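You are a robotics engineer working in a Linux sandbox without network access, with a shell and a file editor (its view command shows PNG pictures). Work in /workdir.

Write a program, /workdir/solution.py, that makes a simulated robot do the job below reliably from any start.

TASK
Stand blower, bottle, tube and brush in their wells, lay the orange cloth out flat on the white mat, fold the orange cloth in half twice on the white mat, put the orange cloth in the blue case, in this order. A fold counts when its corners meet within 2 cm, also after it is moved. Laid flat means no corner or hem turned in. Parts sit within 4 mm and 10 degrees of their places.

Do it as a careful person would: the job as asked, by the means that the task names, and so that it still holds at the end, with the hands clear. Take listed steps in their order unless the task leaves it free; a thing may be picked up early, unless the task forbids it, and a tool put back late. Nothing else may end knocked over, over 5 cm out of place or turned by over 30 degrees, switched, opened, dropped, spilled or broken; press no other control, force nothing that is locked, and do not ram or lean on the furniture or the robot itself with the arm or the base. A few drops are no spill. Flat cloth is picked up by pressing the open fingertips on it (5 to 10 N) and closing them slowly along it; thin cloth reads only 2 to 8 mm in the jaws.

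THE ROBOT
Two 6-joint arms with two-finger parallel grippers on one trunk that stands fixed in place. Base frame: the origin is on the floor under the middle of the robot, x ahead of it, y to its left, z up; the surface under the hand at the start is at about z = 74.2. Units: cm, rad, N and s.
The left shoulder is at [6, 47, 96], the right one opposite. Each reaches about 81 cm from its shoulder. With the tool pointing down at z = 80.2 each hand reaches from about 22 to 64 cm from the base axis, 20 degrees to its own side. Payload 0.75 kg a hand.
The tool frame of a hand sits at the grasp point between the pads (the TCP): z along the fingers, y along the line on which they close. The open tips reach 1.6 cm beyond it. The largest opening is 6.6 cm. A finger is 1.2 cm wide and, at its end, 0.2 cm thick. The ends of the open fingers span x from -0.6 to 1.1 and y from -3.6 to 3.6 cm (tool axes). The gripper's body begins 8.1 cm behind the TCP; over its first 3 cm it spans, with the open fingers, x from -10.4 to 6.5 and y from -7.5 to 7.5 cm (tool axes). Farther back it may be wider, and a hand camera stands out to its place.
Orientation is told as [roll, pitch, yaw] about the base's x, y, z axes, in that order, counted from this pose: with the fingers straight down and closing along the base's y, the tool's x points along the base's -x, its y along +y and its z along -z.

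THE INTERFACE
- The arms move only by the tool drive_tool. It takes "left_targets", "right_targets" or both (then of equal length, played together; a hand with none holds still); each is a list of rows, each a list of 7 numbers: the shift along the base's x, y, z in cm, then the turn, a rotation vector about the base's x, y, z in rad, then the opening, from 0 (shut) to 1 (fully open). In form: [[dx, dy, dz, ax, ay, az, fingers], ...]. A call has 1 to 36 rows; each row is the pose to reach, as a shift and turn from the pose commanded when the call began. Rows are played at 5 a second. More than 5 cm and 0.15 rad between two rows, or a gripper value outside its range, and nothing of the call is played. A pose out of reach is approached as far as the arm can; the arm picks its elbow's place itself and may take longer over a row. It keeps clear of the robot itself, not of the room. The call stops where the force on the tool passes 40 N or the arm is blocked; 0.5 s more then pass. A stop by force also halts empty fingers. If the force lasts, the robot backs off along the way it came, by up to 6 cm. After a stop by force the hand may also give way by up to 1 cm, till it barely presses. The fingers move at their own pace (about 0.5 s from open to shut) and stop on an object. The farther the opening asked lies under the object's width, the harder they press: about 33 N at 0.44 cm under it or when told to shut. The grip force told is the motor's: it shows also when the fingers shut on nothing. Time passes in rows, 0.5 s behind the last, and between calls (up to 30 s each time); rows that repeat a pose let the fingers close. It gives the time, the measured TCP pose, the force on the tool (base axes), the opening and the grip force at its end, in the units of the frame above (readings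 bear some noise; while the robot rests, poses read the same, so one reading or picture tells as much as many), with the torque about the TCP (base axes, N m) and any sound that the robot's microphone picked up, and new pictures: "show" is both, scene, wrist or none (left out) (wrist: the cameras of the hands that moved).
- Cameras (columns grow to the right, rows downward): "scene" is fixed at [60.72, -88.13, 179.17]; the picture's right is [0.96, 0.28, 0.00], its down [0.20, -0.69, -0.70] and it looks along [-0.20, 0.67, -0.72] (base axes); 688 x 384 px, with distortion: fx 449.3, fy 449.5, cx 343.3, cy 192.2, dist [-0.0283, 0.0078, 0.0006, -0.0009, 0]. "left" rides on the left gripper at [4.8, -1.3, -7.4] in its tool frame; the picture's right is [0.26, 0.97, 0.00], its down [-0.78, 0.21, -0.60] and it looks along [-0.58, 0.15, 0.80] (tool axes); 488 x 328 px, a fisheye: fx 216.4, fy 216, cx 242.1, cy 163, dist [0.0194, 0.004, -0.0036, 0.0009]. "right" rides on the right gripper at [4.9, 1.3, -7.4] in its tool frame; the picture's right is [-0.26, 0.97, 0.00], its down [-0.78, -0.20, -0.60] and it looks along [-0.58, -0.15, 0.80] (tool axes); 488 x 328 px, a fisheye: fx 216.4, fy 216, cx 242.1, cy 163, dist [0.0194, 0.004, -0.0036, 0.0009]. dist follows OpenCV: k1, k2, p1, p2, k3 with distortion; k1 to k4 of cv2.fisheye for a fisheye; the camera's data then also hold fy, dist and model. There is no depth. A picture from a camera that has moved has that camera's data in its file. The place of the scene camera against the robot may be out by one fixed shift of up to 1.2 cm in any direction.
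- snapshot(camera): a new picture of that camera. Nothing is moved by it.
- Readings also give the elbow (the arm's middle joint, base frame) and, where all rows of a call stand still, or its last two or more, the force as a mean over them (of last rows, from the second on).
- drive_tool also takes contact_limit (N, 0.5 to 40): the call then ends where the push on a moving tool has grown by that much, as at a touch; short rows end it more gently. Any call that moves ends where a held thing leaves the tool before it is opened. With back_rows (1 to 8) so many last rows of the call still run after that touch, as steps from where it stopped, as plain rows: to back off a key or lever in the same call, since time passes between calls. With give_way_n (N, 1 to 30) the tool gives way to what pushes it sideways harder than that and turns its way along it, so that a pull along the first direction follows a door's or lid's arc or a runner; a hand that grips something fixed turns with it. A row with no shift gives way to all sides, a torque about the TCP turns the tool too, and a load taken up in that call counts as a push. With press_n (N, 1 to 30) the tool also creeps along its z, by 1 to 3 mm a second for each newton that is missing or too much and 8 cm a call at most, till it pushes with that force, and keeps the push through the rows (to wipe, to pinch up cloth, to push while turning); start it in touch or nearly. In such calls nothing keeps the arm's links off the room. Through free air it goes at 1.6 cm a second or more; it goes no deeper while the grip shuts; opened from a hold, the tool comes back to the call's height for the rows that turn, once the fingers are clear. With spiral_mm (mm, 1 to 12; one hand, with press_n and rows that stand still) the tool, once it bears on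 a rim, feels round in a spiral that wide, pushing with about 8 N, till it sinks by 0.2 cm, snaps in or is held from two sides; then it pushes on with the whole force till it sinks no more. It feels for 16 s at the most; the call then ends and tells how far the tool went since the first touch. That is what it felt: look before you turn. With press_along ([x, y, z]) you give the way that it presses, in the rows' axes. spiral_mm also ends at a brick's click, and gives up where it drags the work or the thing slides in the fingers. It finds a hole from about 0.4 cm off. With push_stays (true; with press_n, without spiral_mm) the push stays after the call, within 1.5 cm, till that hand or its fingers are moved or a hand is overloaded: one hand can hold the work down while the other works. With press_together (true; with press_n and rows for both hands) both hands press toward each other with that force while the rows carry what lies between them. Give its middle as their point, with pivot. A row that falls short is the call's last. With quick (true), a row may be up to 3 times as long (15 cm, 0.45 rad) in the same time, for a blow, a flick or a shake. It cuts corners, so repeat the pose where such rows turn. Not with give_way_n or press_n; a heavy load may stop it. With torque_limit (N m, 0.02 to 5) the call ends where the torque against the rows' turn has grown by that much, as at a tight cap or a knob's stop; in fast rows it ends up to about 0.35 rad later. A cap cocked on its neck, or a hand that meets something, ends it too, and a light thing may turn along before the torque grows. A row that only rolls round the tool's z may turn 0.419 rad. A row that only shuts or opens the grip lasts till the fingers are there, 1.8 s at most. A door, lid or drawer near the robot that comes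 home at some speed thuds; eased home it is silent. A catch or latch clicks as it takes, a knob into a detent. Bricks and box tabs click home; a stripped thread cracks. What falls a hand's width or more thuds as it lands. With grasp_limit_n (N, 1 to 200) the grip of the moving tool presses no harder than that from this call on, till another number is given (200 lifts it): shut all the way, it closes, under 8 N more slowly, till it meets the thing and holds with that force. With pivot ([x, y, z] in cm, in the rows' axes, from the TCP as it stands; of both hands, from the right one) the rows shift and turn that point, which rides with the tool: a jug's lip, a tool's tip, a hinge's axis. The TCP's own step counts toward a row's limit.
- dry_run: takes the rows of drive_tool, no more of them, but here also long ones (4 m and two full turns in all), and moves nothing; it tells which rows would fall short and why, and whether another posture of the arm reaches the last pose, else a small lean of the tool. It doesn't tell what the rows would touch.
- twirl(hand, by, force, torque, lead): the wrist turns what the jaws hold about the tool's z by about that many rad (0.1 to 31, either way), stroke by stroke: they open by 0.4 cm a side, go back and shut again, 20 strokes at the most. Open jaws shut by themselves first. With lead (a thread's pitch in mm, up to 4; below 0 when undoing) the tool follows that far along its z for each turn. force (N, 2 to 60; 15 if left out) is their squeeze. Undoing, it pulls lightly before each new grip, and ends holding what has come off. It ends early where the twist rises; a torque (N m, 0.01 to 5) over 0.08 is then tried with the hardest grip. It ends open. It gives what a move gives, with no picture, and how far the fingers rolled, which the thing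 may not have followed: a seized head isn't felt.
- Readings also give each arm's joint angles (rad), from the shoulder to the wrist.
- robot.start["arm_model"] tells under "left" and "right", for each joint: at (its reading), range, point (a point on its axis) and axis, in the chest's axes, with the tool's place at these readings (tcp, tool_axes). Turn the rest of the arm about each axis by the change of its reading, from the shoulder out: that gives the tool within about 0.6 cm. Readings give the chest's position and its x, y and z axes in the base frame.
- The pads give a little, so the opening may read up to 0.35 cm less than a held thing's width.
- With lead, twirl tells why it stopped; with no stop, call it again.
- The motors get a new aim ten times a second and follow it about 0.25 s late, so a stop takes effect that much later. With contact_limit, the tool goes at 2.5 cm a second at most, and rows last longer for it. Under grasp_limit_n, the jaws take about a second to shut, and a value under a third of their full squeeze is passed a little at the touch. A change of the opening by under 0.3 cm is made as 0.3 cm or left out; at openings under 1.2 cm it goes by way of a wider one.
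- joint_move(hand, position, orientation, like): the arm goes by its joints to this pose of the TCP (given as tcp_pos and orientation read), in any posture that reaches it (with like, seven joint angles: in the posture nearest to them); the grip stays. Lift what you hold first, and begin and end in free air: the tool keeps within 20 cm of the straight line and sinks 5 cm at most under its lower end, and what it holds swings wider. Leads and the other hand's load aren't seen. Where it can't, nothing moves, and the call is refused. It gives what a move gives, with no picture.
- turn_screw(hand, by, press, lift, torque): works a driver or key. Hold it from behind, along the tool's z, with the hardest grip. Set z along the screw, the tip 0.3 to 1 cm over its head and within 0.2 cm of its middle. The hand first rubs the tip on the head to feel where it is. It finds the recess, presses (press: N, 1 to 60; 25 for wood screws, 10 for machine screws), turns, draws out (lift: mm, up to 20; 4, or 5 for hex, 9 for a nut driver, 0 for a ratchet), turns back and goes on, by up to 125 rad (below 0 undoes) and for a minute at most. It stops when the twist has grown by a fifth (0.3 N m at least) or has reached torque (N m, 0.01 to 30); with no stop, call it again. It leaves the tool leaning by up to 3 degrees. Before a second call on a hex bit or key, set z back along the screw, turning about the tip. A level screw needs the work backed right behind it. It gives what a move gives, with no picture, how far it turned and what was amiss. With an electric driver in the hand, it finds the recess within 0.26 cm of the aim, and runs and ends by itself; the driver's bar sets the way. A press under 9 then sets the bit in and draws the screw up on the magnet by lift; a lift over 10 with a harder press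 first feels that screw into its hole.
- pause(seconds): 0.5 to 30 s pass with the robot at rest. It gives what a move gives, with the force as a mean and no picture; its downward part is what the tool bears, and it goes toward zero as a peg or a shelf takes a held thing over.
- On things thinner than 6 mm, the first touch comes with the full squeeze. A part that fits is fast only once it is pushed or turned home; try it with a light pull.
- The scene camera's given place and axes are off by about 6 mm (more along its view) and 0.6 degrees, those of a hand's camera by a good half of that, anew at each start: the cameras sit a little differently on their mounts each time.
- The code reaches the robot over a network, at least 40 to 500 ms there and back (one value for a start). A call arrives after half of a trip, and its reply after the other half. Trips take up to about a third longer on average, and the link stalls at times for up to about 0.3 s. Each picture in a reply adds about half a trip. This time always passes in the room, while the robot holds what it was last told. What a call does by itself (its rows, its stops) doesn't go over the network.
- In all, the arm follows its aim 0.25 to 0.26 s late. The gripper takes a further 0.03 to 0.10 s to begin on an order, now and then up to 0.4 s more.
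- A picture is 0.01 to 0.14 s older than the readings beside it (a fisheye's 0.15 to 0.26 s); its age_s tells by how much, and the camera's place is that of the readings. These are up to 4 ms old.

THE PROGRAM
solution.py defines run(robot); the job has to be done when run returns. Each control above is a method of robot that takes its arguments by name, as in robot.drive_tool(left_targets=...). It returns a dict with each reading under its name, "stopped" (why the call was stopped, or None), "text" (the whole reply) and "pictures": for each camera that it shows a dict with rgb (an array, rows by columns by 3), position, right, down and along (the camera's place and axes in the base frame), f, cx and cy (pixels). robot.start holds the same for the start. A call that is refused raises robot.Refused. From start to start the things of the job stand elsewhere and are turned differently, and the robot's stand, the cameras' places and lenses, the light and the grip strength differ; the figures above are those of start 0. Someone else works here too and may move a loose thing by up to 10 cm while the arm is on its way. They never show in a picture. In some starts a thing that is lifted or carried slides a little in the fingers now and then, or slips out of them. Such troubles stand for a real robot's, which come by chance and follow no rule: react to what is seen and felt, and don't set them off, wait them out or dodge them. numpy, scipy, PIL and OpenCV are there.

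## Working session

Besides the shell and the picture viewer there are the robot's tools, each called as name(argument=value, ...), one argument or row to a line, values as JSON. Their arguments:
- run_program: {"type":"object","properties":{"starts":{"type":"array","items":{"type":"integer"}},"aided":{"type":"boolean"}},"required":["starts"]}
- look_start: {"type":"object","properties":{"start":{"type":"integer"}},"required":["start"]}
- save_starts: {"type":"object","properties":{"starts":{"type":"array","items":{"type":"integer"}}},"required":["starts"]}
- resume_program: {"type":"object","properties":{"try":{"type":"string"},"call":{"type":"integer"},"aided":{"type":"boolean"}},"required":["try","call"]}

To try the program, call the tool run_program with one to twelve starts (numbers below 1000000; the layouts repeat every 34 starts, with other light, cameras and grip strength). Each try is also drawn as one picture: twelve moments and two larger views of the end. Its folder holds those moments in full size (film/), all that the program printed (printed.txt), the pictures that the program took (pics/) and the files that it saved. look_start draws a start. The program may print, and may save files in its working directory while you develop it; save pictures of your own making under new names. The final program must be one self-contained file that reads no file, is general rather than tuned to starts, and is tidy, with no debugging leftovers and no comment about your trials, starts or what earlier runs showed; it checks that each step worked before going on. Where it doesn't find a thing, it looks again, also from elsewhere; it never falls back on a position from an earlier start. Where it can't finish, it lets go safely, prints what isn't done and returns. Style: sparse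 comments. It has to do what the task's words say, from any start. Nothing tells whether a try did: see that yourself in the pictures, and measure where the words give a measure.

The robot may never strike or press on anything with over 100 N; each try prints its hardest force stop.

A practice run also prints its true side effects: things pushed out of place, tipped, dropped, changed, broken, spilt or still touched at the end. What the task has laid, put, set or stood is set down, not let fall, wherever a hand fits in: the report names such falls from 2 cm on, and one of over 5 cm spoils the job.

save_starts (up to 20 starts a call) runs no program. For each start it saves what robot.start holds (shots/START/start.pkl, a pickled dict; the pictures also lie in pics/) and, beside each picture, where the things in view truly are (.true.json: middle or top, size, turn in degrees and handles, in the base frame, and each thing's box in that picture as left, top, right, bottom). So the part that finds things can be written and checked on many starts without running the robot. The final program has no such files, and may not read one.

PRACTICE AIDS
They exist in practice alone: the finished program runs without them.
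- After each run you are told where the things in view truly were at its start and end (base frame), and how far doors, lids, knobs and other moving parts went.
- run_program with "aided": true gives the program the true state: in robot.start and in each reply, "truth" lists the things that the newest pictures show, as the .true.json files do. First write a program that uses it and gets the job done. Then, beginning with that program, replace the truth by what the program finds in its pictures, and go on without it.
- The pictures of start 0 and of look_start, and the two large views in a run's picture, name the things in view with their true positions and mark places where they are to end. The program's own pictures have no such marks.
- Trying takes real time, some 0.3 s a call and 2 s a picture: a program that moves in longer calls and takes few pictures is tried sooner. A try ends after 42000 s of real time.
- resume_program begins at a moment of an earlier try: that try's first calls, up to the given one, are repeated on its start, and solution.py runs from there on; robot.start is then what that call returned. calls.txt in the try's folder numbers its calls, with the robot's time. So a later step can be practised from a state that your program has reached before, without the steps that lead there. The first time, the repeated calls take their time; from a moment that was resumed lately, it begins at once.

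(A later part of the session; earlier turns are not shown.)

```bash
cd /workdir && ls && wc -l src/* && cat build.sh && cat src/g_fold.py
```

```text
both.py
brief.sh
build.sh
cal1.pkl
cal1.py
cal13.pkl
cal2.py
cam0.py
chain.py
cloth.py
corner.py
dev.py
e1.py
e10.py
e11.py
e12.py
e13.py
e14.py
e15.py
e16.py
e17.py
e18.py
e19.py
e2.py
e20.py
e21.py
e22.py
e23.py
e24.py
e25.py
e26.py
e27.py
e28.py
e29.py
e3.py
e30.py
e31.py
e32.py
e33.py
e34.py
e35.py
e36.py
e37.py
e38.py
e39.py
e4.py
e40.py
e41.py
e42.py
e43.py
e44.py
e45.py
e46.py
e47.py
e48.py
e49.py
e5.py
e50.py
e51.py
e52.py
e53.py
e54.py
e55.py
e56.py
e57.py
e58.py
e59.py
e6.py
e60.py
e61.py
e62.py
e63.py
e64.py
e65.py
e66.py
e67.py
e68.py
e69.py
e7.py
e70.py
e71.py
e72.py
e73.py
e74.py
e75.py
e76.py
e77.py
e78.py
e79.py
e8.py
e80.py
e81.py
e82.py
e83.py
e9.py
ed.py
f2log.py
flat.py
fold1.py
fromflat.py
full.py
half.py
hlog.py
kin0.py
last.sh
lib.py
many.py
mont.py
multi.py
notes.py
p1.py
pics
q.py
queue.json
runs
shots
show.sh
solution.py
src
src_bak1
src_bak10
src_bak11
src_bak12
src_bak13
src_bak14
src_bak15
src_bak16
src_bak17
src_bak18
src_bak2
src_bak3
src_bak4
src_bak5
src_bak6
src_bak7
src_bak8
src_bak9
start0
steps.py
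t.py
t10.py
t11.py
t12.py
t13.py
t14.py
t15.py
t16.py
t17.py
t2.py
t20.py
t21.py
t22.py
t23.py
t24.py
t25.py
t26.py
t3.py
t30.py
t31.py
t32.py
t33.py
t34.py
t35.py
t36.py
t37.py
t38.py
t4.py
t5.py
t6.py
t7.py
t8.py
t9.py
toq.py
v
zlog.py
      0 src/__pycache__
    672 src/a_core.py
     86 src/b_survey.py
    227 src/c_things.py
    506 src/d_items.py
    142 src/e_outline.py
    477 src/f_cloth.py
    230 src/g_fold.py
     79 src/h_job.py
     15 src/z_run.py
   2434 totalwc: src/__pycache__: Is a directory
```

```bash
cd /workdir && cat src/h_job.py src/z_run.py && cat fromflat.py full.py && cat src/e_outline.py
```

```text
# ---------------------------------------------------------------- the job

ROUNDS = 45


class Job(Folder):
    def __init__(self, robot):
        super().__init__(robot)
        self.cloth_state = "not laid flat, folded or in the case"

    def pack_items(self):
        self.locate_case()
        for item in self.items:
            self.pack(item)
            log("PACKED", item.name, self.reading["t"])  #D
        self.heap = self.heap[:0]

    def next_step(self, outline, folds):
        """What to do with the cloth as it is seen now, and with how many sound folds that leaves it."""
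        if folds == 2 and outline.is_folded(2):
            return (self.slide if norm(self.off_place(outline)) > 1.2 else self.stow), 2
        if folds == 1 and outline.is_folded(1):
            if not self.creased:
                return self.crease, 1
            if abs(outline.long_bearing()) > 0.13:
                return self.turn, 1
            if norm(self.off_place(outline)) > 1.5:
                return self.slide, 1
            return self.second_fold, 2
        dent = outline.dents()[0].max()
        if outline.area > 755 and outline.sides().min() > 25.5 and dent < 3:
            on_mat = np.abs(self.mat.local(outline.points)).max() < MAT_HALF
            if self.strokes[4] < 3 and not (on_mat and abs(outline.yaw()) < 0.12 and norm(outline.centre - self.flat_place()) < 3):
                return self.square_up, 0
            if self.short_hem(outline) is not None:
                return self.smooth, 0
            if on_mat and outline.is_folded(0):
                return self.first_fold, 1
            if dent > 1.5:
                return self.turn_over, 0
        return self.spread_once, 0

    def pack_cloth(self):
        """Where a step has gone wrong it is tried again, or the cloth is spread anew."""
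        folds, stuck = 0, False
        folds = V.get("folds", 0)  #D
        for _ in range(ROUNDS):
            if folds == 2:
                self.park(self.left)
                self.locate_case()
            outline = self.see_cloth(37 - 5 * folds)
            log("   shape", folds, outline.sides(), *outline.dents(), "CALL", self.ncalls); rel(self, "   true")  #D
            if folds == 2 and self.in_case(outline) and outline.is_folded(2):
                self.cloth_state = None
                return
            step, after = (self.spread_once, 0) if stuck else self.next_step(outline, folds)
            log("STEP", step.__name__)  #D
            folds, stuck = min(folds, after), False
            self.cloth_state = ("not laid flat, folded or in the case", "not folded twice or in the case", "not in the case")[folds]
            try:
                step(outline)
                folds = after
            except (Lost, OutOfReach) as trouble:
                log("LOST", repr(trouble), traceback.format_exc()[-300:] if isinstance(trouble, OutOfReach) else "")  #D
                stuck = isinstance(trouble, OutOfReach)
                self.drop_safely()
        raise Trouble("the cloth does not come right")

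    def let_go_of_all(self):
        if self.held:
            self.rid_hand()
        self.drop_safely()
        self.park(*self.arms)

    def undone(self):
        missing = [f"the {item.name} is not in its well" for item in self.items if item not in self.packed]
        return missing + [f"the cloth is {self.cloth_state}"] * bool(self.cloth_state)


def run(robot):
    job = Job(robot)
    try:
        job.calibrate()
        job.pack_items()
        job.pack_cloth()
        job.park(*job.arms)
    except Trouble as trouble:
        print(f"Stopped: {trouble}. Not done: {'; '.join(job.undone()) or 'nothing'}.")
        try:
            job.let_go_of_all()
        except Trouble as further:
            print(f"The hands could not be cleared: {further}.")
def run(robot):
    V.update(popq()); log('SEEN 0 VARIANT',V); e=Exp(robot,'/workdir/runs/%s/packed'%V['state'])
    def body(c):
        c.cloth_at=c.mat.point(-2,0); n=V.get('folds',0); c.creased=V.get('creased',True)
        for _ in range(8):
            o=c.see_cloth(37-5*n); log('   shape',n,o.sides(),*o.dents(),'CALL',c.ncalls); rel(c,'   true')
            if n==V.get('till',2): return
            f,n=c.next_step(o,n) if n else (c.first_fold,1); log('STEP',f.__name__)
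            if n==0: return
            f(o)
            if V.get('nocrease'): c.creased=True
    record(e.c,robot,body)
def bend(c,grips,way,across):
    L=c.left; p0=L.pose; f,s,z=V['bend']; t=at_height(L.tip,MAT_Z+z)-1.0*way
    c.go(L,L.hand(t,grips[L].closing,-s*across-f*way),step=.8,rest=3); tell(c,'bent'); near(c,'bent',L); c.go(L,p0,step=1)
ROUNDS=36
def run(robot):
    def body(c):
        try:
            c.calibrate(); c.calibrated=1; c.pack_items()
            checkpoint(c,'packed'); log('CALL',c.ncalls)
            c.pack_cloth(); c.park(*c.arms); log('DONE',c.reading['t'],c.ncalls)
        except Trouble as e:
            log('FAILED',traceback.format_exc()[-500:]); print('FAILED',e); c.let_go_of_all()
    record(Job,robot,body)


# ---------------------------------------------------------------- seeing cloth

SIDE = 29.8
# after no, one and two folds: least and most area, shortest and longest sides, deepest dent
SHAPES = ((805, 920, (27.5, 31.5), 1.2),
          (390, 470, ([13.2, 13.2, 28, 28], [15.9, 15.9, 31, 31]), 1.3),
          (180, 245, (12.8, 16.1), 1.5))


def is_orange(rgb):
    red, green, blue = np.moveaxis(rgb, -1, 0)
    clipped = red > 238
    return np.maximum(red - green, clipped * (red - blue)) > 0.085 * (rgb.sum(-1) + 20)


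class Vertex:
    """A place where the outline turns sharply; it may be a corner of the cloth or only the end of a fold."""

    def __init__(self, outline, index):
        self.index = index
        self.point = outline.at(index)
        self.ways, self.runs, lines, bends = [], [], [], []
        for sense in (1, -1):
            points = outline.at(index + sense * np.arange(3, 14))
            way = np.linalg.svd(points - points.mean(0))[2][0]
            way *= np.sign(way @ (points[-1] - points[0]))
            self.ways.append(way)
            lines.append(points.mean(0))
            bends.append(np.abs(cross(way, points - points.mean(0))).max())
            self.runs.append(outline.straight_run(index, sense))
        self.angle = np.arccos(np.clip(self.ways[0] @ self.ways[1], -1, 1))
        self.outward = -unit(self.ways[0] + self.ways[1])
        tip = lines[0] + self.ways[0] * cross(lines[1] - lines[0], self.ways[1]) / (cross(*self.ways) + 1e-6)
        self.blunt, self.bend = norm(tip - self.point), max(bends)
        self.score = np.exp(-((self.angle - np.pi / 2) / 0.3) ** 2 - (self.blunt / 0.8) ** 2 - (self.bend / 0.25) ** 2)


class Outline:
    """The outline of the cloth on the table, counterclockwise, as some pictures agree on it."""

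    STEP = 0.25

    def __init__(self, views, centre):
        self.views = views
        self.grid = Grid(centre, 42, 0.14)
        cloth, bare = np.any([self.cover(view) for view in views], 0)
        mask = cv2.morphologyEx((cloth & ~bare).astype(np.uint8), cv2.MORPH_CLOSE, np.ones((3, 3)))
        contours = cv2.findContours(mask, cv2.RETR_EXTERNAL, cv2.CHAIN_APPROX_NONE)[0]
        self.area = max(map(cv2.contourArea, contours), default=0) * self.grid.step**2
        if self.area < 50:
            raise Lost("the cloth is not in sight")
        contour = max(contours, key=cv2.contourArea)
        self.mask = cv2.drawContours(np.zeros_like(mask), [contour], -1, 1, -1) > 0
        self.centre = at_height(self.grid.xy[self.mask].mean(0), MAT_Z)
        self.unseen = at_height(self.grid.xy[ndimage.binary_dilation(self.mask, iterations=2) & ~cloth & ~bare], MAT_Z)
        self.whole = len(self.unseen) < 25
        points = ndimage.gaussian_filter1d(self.grid.origin + self.grid.step * contour[:, 0, ::-1], 1.2, axis=0, mode="wrap")
        if cross(points, np.roll(points, -1, 0)).sum() < 0:
            points = points[::-1]
        length = np.r_[0, np.cumsum(norm(np.diff(points, axis=0)))]
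        self.points = at_height(np.c_[[np.interp(np.arange(0, length[-1], self.STEP), length, c) for c in points.T]].T, MAT_Z)
        ahead, behind = (unit(np.roll(self.points, shift, 0) - self.points) for shift in (-7, 7))
        sharpness = np.where(cross(ahead, behind) > 0, (ahead * behind).sum(1), -1)
        peaks = (sharpness > -0.8) & (sharpness == ndimage.maximum_filter1d(sharpness, 13, mode="wrap"))
        self.vertices = [Vertex(self, index) for index in np.flatnonzero(peaks)]

    def cover(self, view):
        """Where the picture shows cloth, and where it shows that there is none."""
        rgb = self.grid.draw(view, view.colours(), MAT_Z + 0.1)
        orange = is_orange(rgb)
        return orange, ~orange & ((rgb.max(-1) > 85) | (greenness(rgb) > 0.06))

    def moved_in(self, view):
        return np.sum(ndimage.binary_erosion(self.mask, iterations=9) & self.cover(view)[1]) * self.grid.step**2 > 14

    def at(self, index):
        return self.points[index % len(self.points)]

    def straight_run(self, index, sense):
        """For how many steps from this point on the outline stays about straight."""
        points = self.at(index + sense * np.arange(int(SIDE / self.STEP) + 4))
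        for count in range(8, len(points), 2):
            chord = points[count] - points[0]
            if np.abs(cross(unit(chord), points[:count] - points[0])).max() > 0.3 + 0.03 * norm(chord):
                break
        return count - 2

    def depth(self, points):
        """How far points lie inside the outline."""
        contour = self.points[:, :2].astype(np.float32)
        return np.array([cv2.pointPolygonTest(contour, (float(x), float(y)), True) for x, y, _ in np.atleast_2d(points)])

    def quad(self, yaw=0.0):
        """Where straight lines fitted to the four sides meet, counterclockwise from the near right."""
        corners = at_height(cv2.boxPoints(cv2.minAreaRect(self.points[:, :2].astype(np.float32))), MAT_Z)
        middle = corners.mean(0)
        corners = np.array(sorted(corners, key=lambda corner: wrap(bearing(corner - middle) - yaw)))
        for _ in range(2):
            lines = []
            for a, b in zip(corners, np.roll(corners, -1, 0)):
                share, inside = (self.points - a) @ (b - a) / norm(b - a) ** 2, cross(unit(b - a), self.points - a)
                near = self.points[(np.abs(share - 0.5) < 0.42) & (inside < 4)]
                if len(near) < 8:
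                    return corners
                fit = cv2.fitLine(near[:, :2].astype(np.float32), cv2.DIST_L1, 0, 0.01, 0.01).ravel()
                lines.append((at_height(fit[2:], MAT_Z), at_height(fit[:2], 0.0)))
            corners = np.array([p + u * cross(q - p, v) / (cross(u, v) + 1e-6) for (p, u), (q, v) in zip(lines[-1:] + lines, lines)])
        return corners

    def corners(self):
        """As quad, but told by the outline close to each corner."""
        quad, corners = self.quad(), []
        for corner, *neighbours in zip(quad, np.roll(quad, 1, 0), np.roll(quad, -1, 0)):
            near = self.points[norm(self.points - corner) < 3.5] - corner
            corners.append(corner + sum(np.percentile(near @ way, 80) * way for way in unit(corner - np.array(neighbours))))
        return np.array(corners)

    def sides(self):
        """The lengths of the right, far, left and near side."""
        return norm(np.roll(self.quad(), -1, 0) - self.quad())

    def yaw(self):
        near_right, far_right, far_left, near_left = self.quad()
        return bearing(far_right + far_left - near_right - near_left)

    def long_bearing(self):
        """The bearing of the long sides, between ahead to the right and back to the left."""
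        return (self.yaw() + np.pi / 2 * (np.argmax(self.sides()) % 2) + np.pi / 4) % np.pi - np.pi / 4

    def dents(self):
        """How far the outline falls short of its four corners, and of its sides at the most."""
        corners = self.quad()
        along = np.vstack([np.linspace(a, b, 21)[2:-2] for a, b in zip(corners, np.roll(corners, -1, 0))])
        return -self.depth(corners), -self.depth(along).min()

    def is_folded(self, times):
        """Whether this is the outline of the whole cloth, a half or a quarter of it, with nothing turned in or standing out."""
        least, most, (short, long), dent = SHAPES[times]
        sides, (corners, along) = np.sort(self.sides()), self.dents()
        return least < self.area < most and corners.max() < dent and along < dent + 0.3 and np.all(sides > short) and np.all(sides < long)
```

```bash
cd /workdir && cat build.sh ed.py && cat src/g_fold.py
```

```text
#!/bin/bash
# usage: build.sh [experiment.py]
cd /workdir
if [ -n "$1" ]; then cat src/[a-y]_*.py dev.py "$1" > solution.py; else cat src/[a-z]_*.py | grep -v "#D$" > solution.py; fi
cat src/[a-y]_*.py dev.py > lib.py
python3 -c "import ast;ast.parse(open('solution.py').read())"
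def path(f): return '/workdir/'+(f if f.endswith('.py') else f'src/{f}.py')
def sub(f,a,b,n=1):
    f=path(f); s=open(f).read(); assert s.count(a)==n,(f,a,s.count(a)); open(f,'w').write(s.replace(a,b))
def cut(f,a,b,new):
    f=path(f); s=open(f).read(); i=s.index(a); j=s.index(b,i) if b else len(s); open(f,'w').write(s[:i]+new+s[j:])


# ---------------------------------------------------------------- folding the cloth and putting it away

class Folded:
    """Places on a folded cloth, told from its near right corner: to the left, ahead and up."""

    def __init__(self, outline):
        self.near_right, self.far_right, self.far_left, self.near_left = outline.corners()
        self.across = unit(self.near_left - self.near_right)
        self.way = np.cross(self.across, UP)
        self.yaw = bearing(self.way)

    def point(self, left, ahead, z=0.0):
        return self.near_right + left * self.across + ahead * self.way + z * UP


class Folder(Spreader):
    def __init__(self, robot):
        super().__init__(robot)
        self.creased = False

    def first_fold(self, outline):
        """The cloth is hung from its middle line, which lines the halves up by itself, and is laid down towards the right."""
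        near_right, far_right, far_left, near_left = outline.quad()
        middles = (near_left + far_left) / 2, (near_right + far_right) / 2
        across, way = unit(middles[0] - middles[1]), -self.mat.R[:, 1]
        grips = {arm: Grip(middle - 2 * arm.side * across, bearing(across) - arm.side * np.pi / 2, 4.0) for arm, middle in zip(self.arms, middles)}
        self.hover(grips)
        self.pinch(grips)
        first, end = (self.left.tip + self.right.tip) / 2, np.array([max(STAND_X + 22, self.mat.centre[0] - 12), -2.5, MAT_Z])
        offsets = {arm: 0.98 * at_height(arm.tip - first, 0.0) for arm in grips}
        turn = wrap(bearing(way) + np.pi / 2 - bearing(across))
        self.cloth_at = end - 6 * way

        def along(*places, **options):
            self.draw({arm: [(at_height(point, MAT_Z + z) + rot(UP * share * turn) @ offsets[arm], grip.closing + share * turn)
                             for point, z, share in places] for arm, grip in grips.items()}, step=1.5, **options)

        along(*[(first + share * (end - 28 * way - first), 17.5, share) for share in np.linspace(0, 1, 9)], rest=6)
        tell(self, "hung")  #D
        # a shallow descent drags the hems, so that no corner gets tucked under
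        along(*[(end - back * way, z, 1) for back, z in ((28, 15.5), (18, 11.5), (12, 9), (4, 4), (0, 1.1))])
        tell(self, "laid")  #D
        self.release(dict.fromkeys(grips, 3.5 * way))
        self.creased, self.misses, self.held_line, self.repeats = False, 0, end, 2

    def crease(self, outline):
        """The open fingertips press the first fold flat, place by place."""
        half, arm = Folded(outline), self.right
        way = unit(half.far_right - half.near_right)
        grips = [Grip(half.point(0.9, 0) + ahead * way, bearing(way) + np.pi, 4.0) for ahead in (4, 11.3, 18.6, 25.5)]
        grips = [{arm: grip} for grip in grips if self.can_take(arm, grip)]
        for grip in grips:
            if grip is grips[0]:
                self.hover(grip)
            self.touch_down(grip, 9)
        self.lift_off([arm])
        tell(self, "HALF"); log("  creased", len(grips))  #D
        self.creased = True

    def off_place(self, outline):
        """The shift that brings a half or a quarter to where both hands can work on it, clear of the wells."""
        if outline.is_folded(2):
            return np.clip(outline.centre, (44, -1, MAT_Z), (47.5, 3, MAT_Z)) - outline.centre
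        return (min(self.mat.centre[0] + 9, 48.5), max(self.mat.centre[1] - 7, 2), MAT_Z) - outline.centre

    def turn(self, outline):
        """Turns the half till its fold lies along the right side."""
        axis = heading(outline.long_bearing())
        turn, aside = -1.025 * bearing(axis) * UP, np.sign(bearing(axis)) * np.cross(axis, UP)
        shift = (max(self.mat.centre[0] - 10, 41), max(self.mat.centre[1] - 4, 3), MAT_Z) - outline.centre
        self.shove({arm: [outline.centre + share * (shift + (0, y, 0)) + arm.side * rot(share * turn) @ ((radius + share) * axis + lead * aside)
                          for share in np.linspace(0, 1, 20)] for arm in self.arms}
                   for y, (radius, lead) in itertools.product((0, 2, -2, 4), ((11, 5), (9.5, 3.5))))

    def slide(self, outline):
        """Draws the cloth into place by its leading part."""
        shift = self.off_place(outline)
        ahead = outline.centre + np.outer(np.linspace(8, 0, 9), unit(shift))
        self.shove({arm: np.linspace(point, point + shift, min(int(norm(shift) / 0.6) + 3, 30))}
                   for point in ahead[outline.depth(ahead) > 2] for arm in self.arms)

    def corner_near(self, arm, point, outward, within):
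        """The cloth's outermost corner about this point, as a hand at work sees it."""
        view, grid = self.look(arm), Grid(point, within, 0.08)
        cloth = grid.xy[ndimage.binary_opening(is_orange(grid.draw(view, view.colours(), MAT_Z + 0.2)), iterations=2)]
        if not len(cloth):
            raise Lost("the cloth's corner is not in sight")
        reach = cloth @ outward[:2]
        return at_height(cloth[reach > reach.max() - 0.3].mean(0), MAT_Z) + 0.2 * outward

    def shut_from_above(self, arm, pose_for, opening):
        """Shuts the hand while the lower finger keeps its place; pose_for gives a pose for its height and the opening."""
        poses = [pose_for(0.8 - 0.5 * share, share * opening) for share in np.linspace(1, 0, 7)[1:]]
        self.follow({arm: poses}, {arm: 0.0}, rest=3, grasp_limit_n=200)

    def take_end(self, half):
        """The right hand lifts the closed corner of the near end. There the left one gets a finger under both layers
        and runs it along to the loose corners."""
        def under(along, depth, z=0.3, opening=5.5, askew=0.0):
            return left.on_lower_finger(half.point(along, depth, z), half.yaw - 0.35 - 0.25 * askew, 0.8 + 0.05 * askew, opening, 0.7 * askew)

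        left, right = self.arms
        grip = Grip(half.point(1.4, 0.8), half.yaw + np.pi, 3.6, 1.8 * half.way, 0.6 * half.across, -0.06)
        self.hover({right: grip}, {left: under(16, 0, 4)})
        self.pinch({right: grip}, press=5, squeeze=200, within=0.45)
        tell(self, "pinched")  #D
        high, low = (right.hand(at_height(right.tip, MAT_Z) + shift, grip.closing, grip.lean)
                     for shift in (4.4 * UP + 0.8 * half.across + 0.3 * half.way, 2.2 * UP))
        self.move({right: [high], left: [under(3.5, -2, 5, askew=1)]}, {left: 5.5 / FULL_OPEN}, step=1.5)
        near(self, "before", left)  #D
        self.go(left, under(2.5, -0.5, 1.0, askew=1), under(2.0, 2.8, askew=1), step=0.8)
        near(self, "in", left)  #D
        self.go(left, under(6.0, 2.3, askew=0.7), step=0.8)
        self.move({right: [low], left: [under(norm(half.near_left - half.near_right) - 5.5, 1.9)]}, step=0.6, rest=2)
        tell(self, "mid")  #D
        along = (self.corner_near(left, half.near_left, unit(half.across - half.way), 4) - half.near_right) @ half.across - 1.7
        self.go(left, under(along, 1.9), step=0.6)
        self.shut_from_above(left, lambda z, opening: under(along, 1.9, z, opening), 5.5)
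        tell(self, "shut"); near(self, "shut", left); log("  along", along)  #D

    def drag_for(self, half, grip):
        """How far to draw the half back and aside, so that the right hand gets to the far end and keeps clear of the wells."""
        def merit(drag):
            poses = [self.right.hand(half.far_right + drag + (x, 2.5, 1.5), grip.closing, grip.lean) for x in (-5, 0)]
            gap = min(hand_gap(pose, grip.width, self.obstacles()) for pose in poses)
            return min(gap, 3) - 8 * max(np.arccos(-poses[1][1][2, 2]) - 0.75, 0) - 0.1 * norm(drag - (-7.7, 1.7, 0))

        return max((np.array([-back, aside, 0]) for back in np.arange(3, half.near_right[0] - 22.5) for aside in range(7)), key=merit)

    def second_fold(self, outline):
        """The near end is drawn back till both hands reach the far one, and is laid on that."""
        def carry(places, **options):
            self.draw({arm: [(middle + arm.side * span / 2 * line, grip.closing) for middle, line in places] for arm, grip in grips.items()},
                      leans={arm: grip.lean for arm, grip in grips.items()}, **options)

        half, (way, across, _) = Folded(outline), self.mat.R.T
        self.take_end(half)
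        span, first = (self.left.tip - self.right.tip) @ half.across, at_height((self.left.tip + self.right.tip) / 2, MAT_Z)
        lean = 0.5 + 0.037 * max(11.4 - span, 0)
        grips = {arm: Grip(arm.tip, self.mat.yaw + (1 - arm.side) * np.pi / 2, 3.5, lean=-lean * arm.side * across) for arm in self.arms}
        drag = self.drag_for(half, grips[self.right])
        self.move({arm: [arm.hand(middle + arm.side * span / 2 * across + 3 * UP, grips[arm].closing, lean) for middle in (first, first + drag)]
                   for arm, lean in zip(self.arms, (-0.25 * across - 0.15 * way, 0.6 * across))}, step=1.5)
        if "bend" in V: bend(self, grips, way, across)  #D
        log("  span", span)  #D
        tell(self, "back"); held_log(self); near(self, "back", self.left); near(self, "back", self.right)  #D
        carry([(first + drag + run * way + z * UP, across) for run, z in ((5, 7.5), (9, 8.5), (13, 8))], step=1.2)
        tell(self, "top_")  #D
        far_left, far_right = (self.corner_near(arm, corner + drag - 1.2 * way, unit(way + arm.side * across), 5)
                               for arm, corner in zip(self.arms, (half.far_left, half.far_right)))
        log("  seen", self.mat.local(far_left), self.mat.local(far_right))  #D
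        across = unit(far_left - far_right)
        way = np.cross(across, UP)
        last, line = far_left - (1.8 + span / 2) * across - 3.5 * way, across - 0.4 / span * way
        self.cloth_at = last - 3.5 * way
        carry([(last - 0.4 * way + 3.3 * UP, line), (last + 1.7 * UP, line)], step=1.0)
        tell(self, "down_")  #D
        self.shed(grips, {arm: last + arm.side * span / 2 * line + 1.7 * UP for arm in grips}, way, 3)
        tell(self, "FOLDED")  #D
        self.misses = 0

    def shed(self, grips, points, way, sweep):
        """The front finger opens and lets the held hem fall forward, then the rear one slides out over it."""
        def paths(stages):
            return {arm: [arm.on_rear_finger(points[arm] + run * way + 0.65 * min(run, 1) * UP, grip.closing, grip.lean, share * grip.width, way)
                          for run, share in stages] for arm, grip in grips.items()}

        shares = np.linspace(0.2, 1, 5)
        self.follow(paths([(0, share) for share in shares]), {arm: grip.width / FULL_OPEN for arm, grip in grips.items()}, grasp_limit_n=200)
        self.follow(paths([(share * sweep, 1) for share in shares]))
        self.lift_off(grips)

    def in_case(self, outline):
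        return np.abs(self.case.local(outline.points)[:, :2]).max() < Case.HALF

    def take_spine(self, quarter):
        """The left hand holds the cloth down while the right one works a finger in under the second fold."""
        def under(along, depth, z, opening=4.0):
            return right.on_lower_finger(quarter.point(along, depth, z), max(quarter.yaw, 0) + 0.2, 0.85, opening)

        left, right = self.arms
        pin = {left: Grip(quarter.point(8, 10), quarter.yaw + np.pi / 4, 0.0, lean=-0.5 * quarter.across)}
        track = np.array([(1, -0.4), (11, 1.2), (7.3, 2.2)])
        self.hover(pin, {right: under(*track[0], 4)})
        self.touch_down(pin, 5)
        self.go(right, under(*track[0], 2.5), grip=4.0 / FULL_OPEN)
        self.go(right, under(*track[0], 0.5), step=1)
        self.land([right], 2)
        near(self, "down", right)  #D
        for start, end in zip(track, track[1:]):
            z = right.tip[2] + 2.0 * right.slope - MAT_Z
            places = np.linspace(start, end, int(norm(end - start) / 0.6) + 2)[1:]
            self.follow({right: [under(*place, z) for place in places]}, press_n=2, press_along=[0, 0, -1])
            tell(self, "slid"); near(self, "slid", right)  #D
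        self.shut_from_above(right, lambda z, opening: under(*track[-1], z, opening), 4.0)
        tell(self, "spine"); near(self, "shut", right)  #D
        whole = right.opening > 0.33
        if not whole:
            self.go(right, under(*track[-1], 0.4, 3.0), grip=3.0 / FULL_OPEN, step=0.4)
            self.go(right, under(track[-1, 0], -2, 0.6, 3.0), under(track[-1, 0], -3, 6, 3.0), step=0.8)
        self.lift_off(pin)
        self.park(left)
        if not whole:
            self.misses += 1
            raise Lost("a layer has stayed on the mat")

    def stow(self, outline):
        """The cloth is drawn round by its fold, like a trailer, and in over the case's wall."""
        def tow(places, step):
            poses = [arm.on_lower_finger(self.case.point(x, y, Case.FLOOR + z), self.case.yaw + yaw, pitch, 0.0) for x, y, z, yaw, pitch in places]
            if self.go(arm, *poses, step=step) or arm.opening < 0.04:
                raise Lost("the cloth has slipped")

        arm = self.right
        self.take_spine(Folded(outline))
        rough = Case.guess(self.scene(), self.mat)
        log("  case off", rough and rough.place - self.case.place)  #D
        if rough and norm(rough.centre - self.case.centre) > 2:
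            self.place_case(rough)
        x, y = self.case.local(arm.tip)[:2]
        tow([(x - 4, y - 1, 2, 0.5, 0.6), (0.9 * x - 5.5, y - 5, 3, 1.0, 0.3), (0.5 * x - 5, y - 11, 4, 1.5, 0.2), (-1, 15, 7.5, 1.52, 0.2)], 1.2)
        tell(self, "turned"); wide(self, "turned", arm)  #D
        self.cloth_at = self.case.point(0, 0, Case.FLOOR)
        tow([(0.8, y, z, 1.52, 0) for y, z in ((7, 7.5), (3.5, 5.5), (-1.5, 3), (-3.5, 1))], 1.1)
        tell(self, "in")  #D
        last = self.case.point(0.8, -3.5, Case.FLOOR + 1)
        self.shed({arm: Grip(last, arm.closing, 3.0)}, {arm: last}, -self.case.R[:, 1], 2)
        tell(self, "STOWED")  #D
```

```bash
cd /workdir && sed -n 1,215p src/f_cloth.py
```

```text
# ---------------------------------------------------------------- handling cloth

FOREARM = 30.3
HAND_BALLS = np.array([(-8, 0, -11, 2.5), (-4, 0, -11, 2.5), (4.5, 0, -9, 2.5), (0, 5, -10.5, 2.5), (0, -5, -10.5, 2.5),
                       (0, 0, -12, 3.5), (0, 0, -18, 4), (0, 0, -4.5, 2.5), (0, 0, -1, 1.5)])
HAND_CROSS = np.array([*itertools.product((-11, 6.5), (-3, 3), (-8.1, -13)), *itertools.product((-3.5, 3.5), (-7.5, 7.5), (-8.1, -13)),
                       *itertools.product((-4.5, 4.5), (-4.5, 4.5), (-16, -20)), (7.5, 0, -6.5)])


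def hand_balls(pose):
    return np.c_[pose[0] + HAND_BALLS[:, :3] @ pose[1].T, HAND_BALLS[:, 3]]


def balls_gap(a, b):
    return np.min(norm(a[:, None, :3] - b[:, :3]) - a[:, 3:] - b[:, 3])


def arms_gap(poses):
    """How near the two hands come to each other, or to the other's forearm."""
    balls = []
    for arm, (p, R) in poses.items():
        wrist = p + R @ TIP - HAND_LENGTH * R[:, 2]
        out = wrist - arm.shoulder
        elbow = wrist - out / 2 + np.sqrt(max(FOREARM**2 - out @ out / 4, 0)) * unit(np.cross(out, np.cross(UP, out)))
        balls.append(np.r_[hand_balls((p, R)), np.linspace([*wrist, 4.5], [*elbow, 4.5], 9)])
    return balls_gap(*balls)


class Grip:
    """Where the open fingertips come down on the cloth, the bearing on which they close, and how they shift meanwhile."""

    def __init__(self, point, closing, width, drift=np.zeros(3), lean=np.zeros(3), slope=0.0):
        self.point, self.closing, self.width = at_height(point, MAT_Z), closing, width
        self.drift, self.lean, self.slope = drift, lean, slope
        self.pose = None


class ClothHands(ItemHands):
    """Looks at the cloth, pinches it and lets go of it."""

    def __init__(self, robot):
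        super().__init__(robot)
        self.cloth_at = self.outline = None
        self.misses = 0
        self.wary = True

    def cloth_views(self, centre, height):
        """Pictures from two sides, by both hands where both get there."""
        poses = {arm: self.viewpoint(arm, centre, height, -arm.side * np.pi / 2 - bearing(centre - arm.shoulder), 0.7, 0.37)
                 for arm in self.arms if abs(centre[1]) < 22}
        if poses and None not in poses.values() and arms_gap(poses) > 2:
            self.move({arm: [arm.raised(arm.pose, 86 - arm.pose[0][2]), pose] for arm, pose in poses.items()},
                      dict.fromkeys(poses, 1.0), step=3.5, rest=2)
            return [self.look(arm) for arm in self.arms]
        arm = min(self.arms, key=lambda arm: norm(centre - arm.shoulder))
        return [view for swing in (0.6, -0.6) if (view := self.look_at(arm, centre, height - 5, swing))]

    def see_cloth(self, height=37.0):
        places = [self.cloth_at] + [self.mat.point(x, y) for x, y in ((-8, 35), (0, 0), (12, 35), (-5, -30))]
        for centre in [place for place in places if place is not None]:
            try:
                outline = Outline(self.cloth_views(centre, height), centre)
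                if norm((outline.centre - centre)[:2]) > 9:
                    outline = Outline(self.cloth_views(outline.centre, height), outline.centre)
                if not outline.whole:
                    aim = outline.centre + (0.5, 0.2, 0) * (outline.unseen[len(outline.unseen) // 2] - outline.centre)
                    outline = Outline(outline.views + self.cloth_views(aim, height), outline.centre)
            except Lost:
                continue
            self.cloth_at, self.outline = outline.centre, outline
            note(self, outline)  #D
            return outline
        raise Trouble("the cloth is nowhere to be seen")

    def can_take(self, arm, grip):
        pose = grip.pose = (arm.level_hand if grip.width else arm.hand)(grip.point, grip.closing, grip.lean)
        return (bool(pose) and self.room(pose, HAND_CROSS) > 1 and arm.reaches(pose, arm.raised(pose, 5))
                and max(hand_gap(pose, grip.width, self.obstacles()), balls_gap(hand_balls(pose), self.obstacles()) - 1.5 - grip.width / 2) > 0.5)

    def bear_down(self, rows, press=4, **options):
        """Plays rows of (shift, opening) while the fingertips press on the table."""
        targets = {arm.name + "_targets": [[*map(float, shift), 0.0, 0.0, 0.0, float(grip)] for shift, grip in steps]
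                   for arm, steps in rows.items()}
        for arm, steps in rows.items():
            arm.grip = steps[-1][1]
        return self.call("drive_tool", **targets, press_n=press, press_along=[0, 0, -1], **options)["stopped"]

    def land(self, arms, press=4):
        for _ in range(5):
            before = {arm: arm.tip[2] for arm in arms}
            self.bear_down({arm: [(np.zeros(3), arm.grip)] * 4 for arm in arms}, press)
            if all(before[arm] - arm.tip[2] < 0.04 or arm.force[2] > press + 1.5 for arm in arms):
                break

    def hover(self, grips, helper=()):
        """Brings the hands over their grips, and a helping hand over its pose, and sees whether the cloth is still there."""
        if not all(grip.pose or self.can_take(arm, grip) for arm, grip in grips.items()):
            raise OutOfReach("the cloth is out of reach")
        goals = {arm: arm.raised(pose, 10) for arm, pose in [(arm, grip.pose) for arm, grip in grips.items()] + [*dict(helper).items()]}
        if len(goals) == 1:
            self.take_turn(*goals)
        ways = [arm.sweep(arm.pose, goal, np.linspace(0.1, 0.9, 9)) for arm, goal in goals.items()]
        if len(goals) == 2 and min(arms_gap(dict(zip(goals, poses))) for poses in zip(*ways)) < 1.5:
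            self.park(*goals)
            self.move({arm: [(arm.shoulder + (aside := rot(0.4 * arm.side * UP)) @ (p - arm.shoulder) + 5 * UP, aside @ R)]
                       for arm, (p, R) in goals.items()}, step=3)
        self.move({arm: [goal] for arm, goal in goals.items()}, dict.fromkeys(goals, 1.0), step=3)
        self.wary = not (self.wary and any(self.outline.moved_in(self.look(arm)) for arm in grips))
        if not self.wary:
            raise Lost("the cloth is not where it was")

    def touch_down(self, grips, press, within=1.0):
        """Presses the fingertips, both bearing alike, on the cloth."""
        tips = {arm: grip.point + abs(grip.slope) * grip.width / 2 * UP for arm, grip in grips.items()}
        axes = {arm: rot(grip.slope * heading(grip.closing - np.pi / 2)) @ grip.pose[1] for arm, grip in grips.items()}

        def above(height):
            return {arm: [(tips[arm] + height * UP - axes[arm] @ TIP, axes[arm])] for arm in grips}

        for _ in range(3):
            self.move(above(2.5), {arm: grip.width / FULL_OPEN for arm, grip in grips.items()}, step=2)
            self.move(above(0.5), step=1.2)
            self.land(grips, press)
            miss = {arm: at_height(arm.tip - grip.point, 0.0) for arm, grip in grips.items()}
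            log("  down", *[np.r_[miss[a][:2], slope(a), a.tip[2], a.force[2]] for a in grips])  #D
            tilt = {arm: (arm.slope - grip.slope) * (grip.width > 0) for arm, grip in grips.items()}
            if all(abs(tilt[arm]) < 0.014 + 0.15 * abs(grip.slope) and norm(miss[arm]) < within for arm, grip in grips.items()):
                return
            for arm in grips:
                tips[arm] = tips[arm] - 0.8 * miss[arm]
                axes[arm] = rot(0.8 * tilt[arm] * np.cross(UP, axes[arm][:, 1])) @ axes[arm]

    def pinch(self, grips, press=4, squeeze=15, thickness=0.07, within=0.4):
        self.touch_down(grips, press, within)
        shares = np.r_[np.linspace(0, 1, 7)[1:], 1, 1]
        for _ in range(4):
            gaps = {arm: arm.opening * (arm.opening > 1.2) for arm in grips}
            stopped = self.bear_down({arm: [(s * gaps[arm] / grip.width * grip.drift, (1 - s) * gaps[arm] / FULL_OPEN) for s in shares]
                                      for arm, grip in grips.items()}, press, grasp_limit_n=squeeze)
            log("  closing", stopped, [(a.opening, self.reading[a.name + "_grasp_force"]) for a in grips])  #D
            if not stopped:
                break
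        self.call("pause", seconds=1.0)
        rel(self, "  pinched")  #D
        if any(arm.opening < thickness for arm in grips):
            self.misses += 1
            self.unpinch(grips)
            raise Lost("the cloth did not come between the fingers")

    def unpinch(self, grips):
        """Opens the fingers on the table, so that they draw the pinched place smooth again."""
        self.land(grips, 3)
        shares = np.r_[np.linspace(0, 1, 7)[1:], 1]
        rows = {}
        for arm, grip in grips.items():
            back = -rot(UP * (arm.closing - grip.closing)) @ grip.drift
            rows[arm] = [(s * back, s * grip.width / FULL_OPEN) for s in shares]
        self.bear_down(rows, 3, grasp_limit_n=200)
        self.lift_off(grips)

    def lift_off(self, arms):
        self.move({arm: [(arm.pose[0] + 1.5 * UP, arm.pose[1]), arm.raised(arm.pose, 6)] for arm in arms}, step=1.5)

    def fingertips(self, arm, track):
        """The grips with which the shut fingers can follow this track on the table without turning."""
        farthest = max(track, key=lambda point: norm(point - arm.shoulder))
        along = arm.radial_hand(farthest)[1][:, 2]
        for roll in (0, np.pi / 2, -np.pi / 2):
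            grips = [Grip(point, bearing(farthest - arm.shoulder) + np.pi / 2 + roll, 0.0, lean=unit(at_height(along, 0.0)) * np.arccos(-along[2]))
                     for point in (*track[::4], farthest, track[-1])]
            if all(self.can_take(arm, grip) for grip in grips):
                yield grips[0]

    def shove(self, options, press=4, relax=False):
        """Follows the first of these tracks that are within reach with pressed fingertips, which move all layers alike."""
        for tracks, grips in ((tracks, dict(zip(tracks, grips))) for tracks in options
                              for grips in itertools.product(*itertools.starmap(self.fingertips, tracks.items()))):
            if len(grips) == 1 or arms_gap({arm: grip.pose for arm, grip in grips.items()}) > 1.5:
                break
        else:
            raise OutOfReach("the cloth is out of reach")
        self.hover(grips)
        self.touch_down(grips, press)
        self.cloth_at = self.cloth_at + np.mean([track[-1] - track[0] for track in tracks.values()], 0)
        tell(self, "on")  #D
        ends = {arm: arm.tip + track[-1] - track[0] for arm, track in tracks.items()}
        self.bear_down({arm: [(point - track[0], 0.0) for point in [*track[1:], track[-1]]] for arm, track in tracks.items()}, press)
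        tell(self, "shoved"); log("  ends", *[(arm.tip - track[-1])[:2] for arm, track in tracks.items()], *[a.force for a in grips])  #D
        if relax:
            self.bear_down({arm: [(0.8 * at_height(arm.tip - end, 0.0), 0.0)] * 2 for arm, end in ends.items()}, press)
        self.lift_off(grips)

    def release(self, sweeps):
        """Opens a little and smooths the pinched place down along each hand's sweep."""
        self.fingers(dict.fromkeys(sweeps, 0.3), grasp_limit_n=200)
        self.trace({arm: [(arm.tip + sweep + rise * UP, arm.closing) for rise in (0, 7)] for arm, sweep in sweeps.items()}, step=1.0)

    def draw(self, routes, **options):
        """Moves hands that hold cloth."""
        stopped = self.trace(routes, **options)
        if stopped or any(arm.opening < 0.04 for arm in routes):
            log("  draw", stopped, [a.opening for a in routes])  #D
            raise Lost("the cloth has slipped")

    def drop_safely(self):
        """Lays down on the mat whatever cloth is still in a hand."""
        holding = [arm for arm in self.arms if arm.grip == 0 and arm.opening > 0.04]
        empty = [arm for arm in self.arms if arm not in holding]
        if empty:
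            self.park(*empty)
            self.fingers(dict.fromkeys(empty, 1.0), grasp_limit_n=200)
        if holding:
            middle = np.mean([arm.tip for arm in holding], 0)
```

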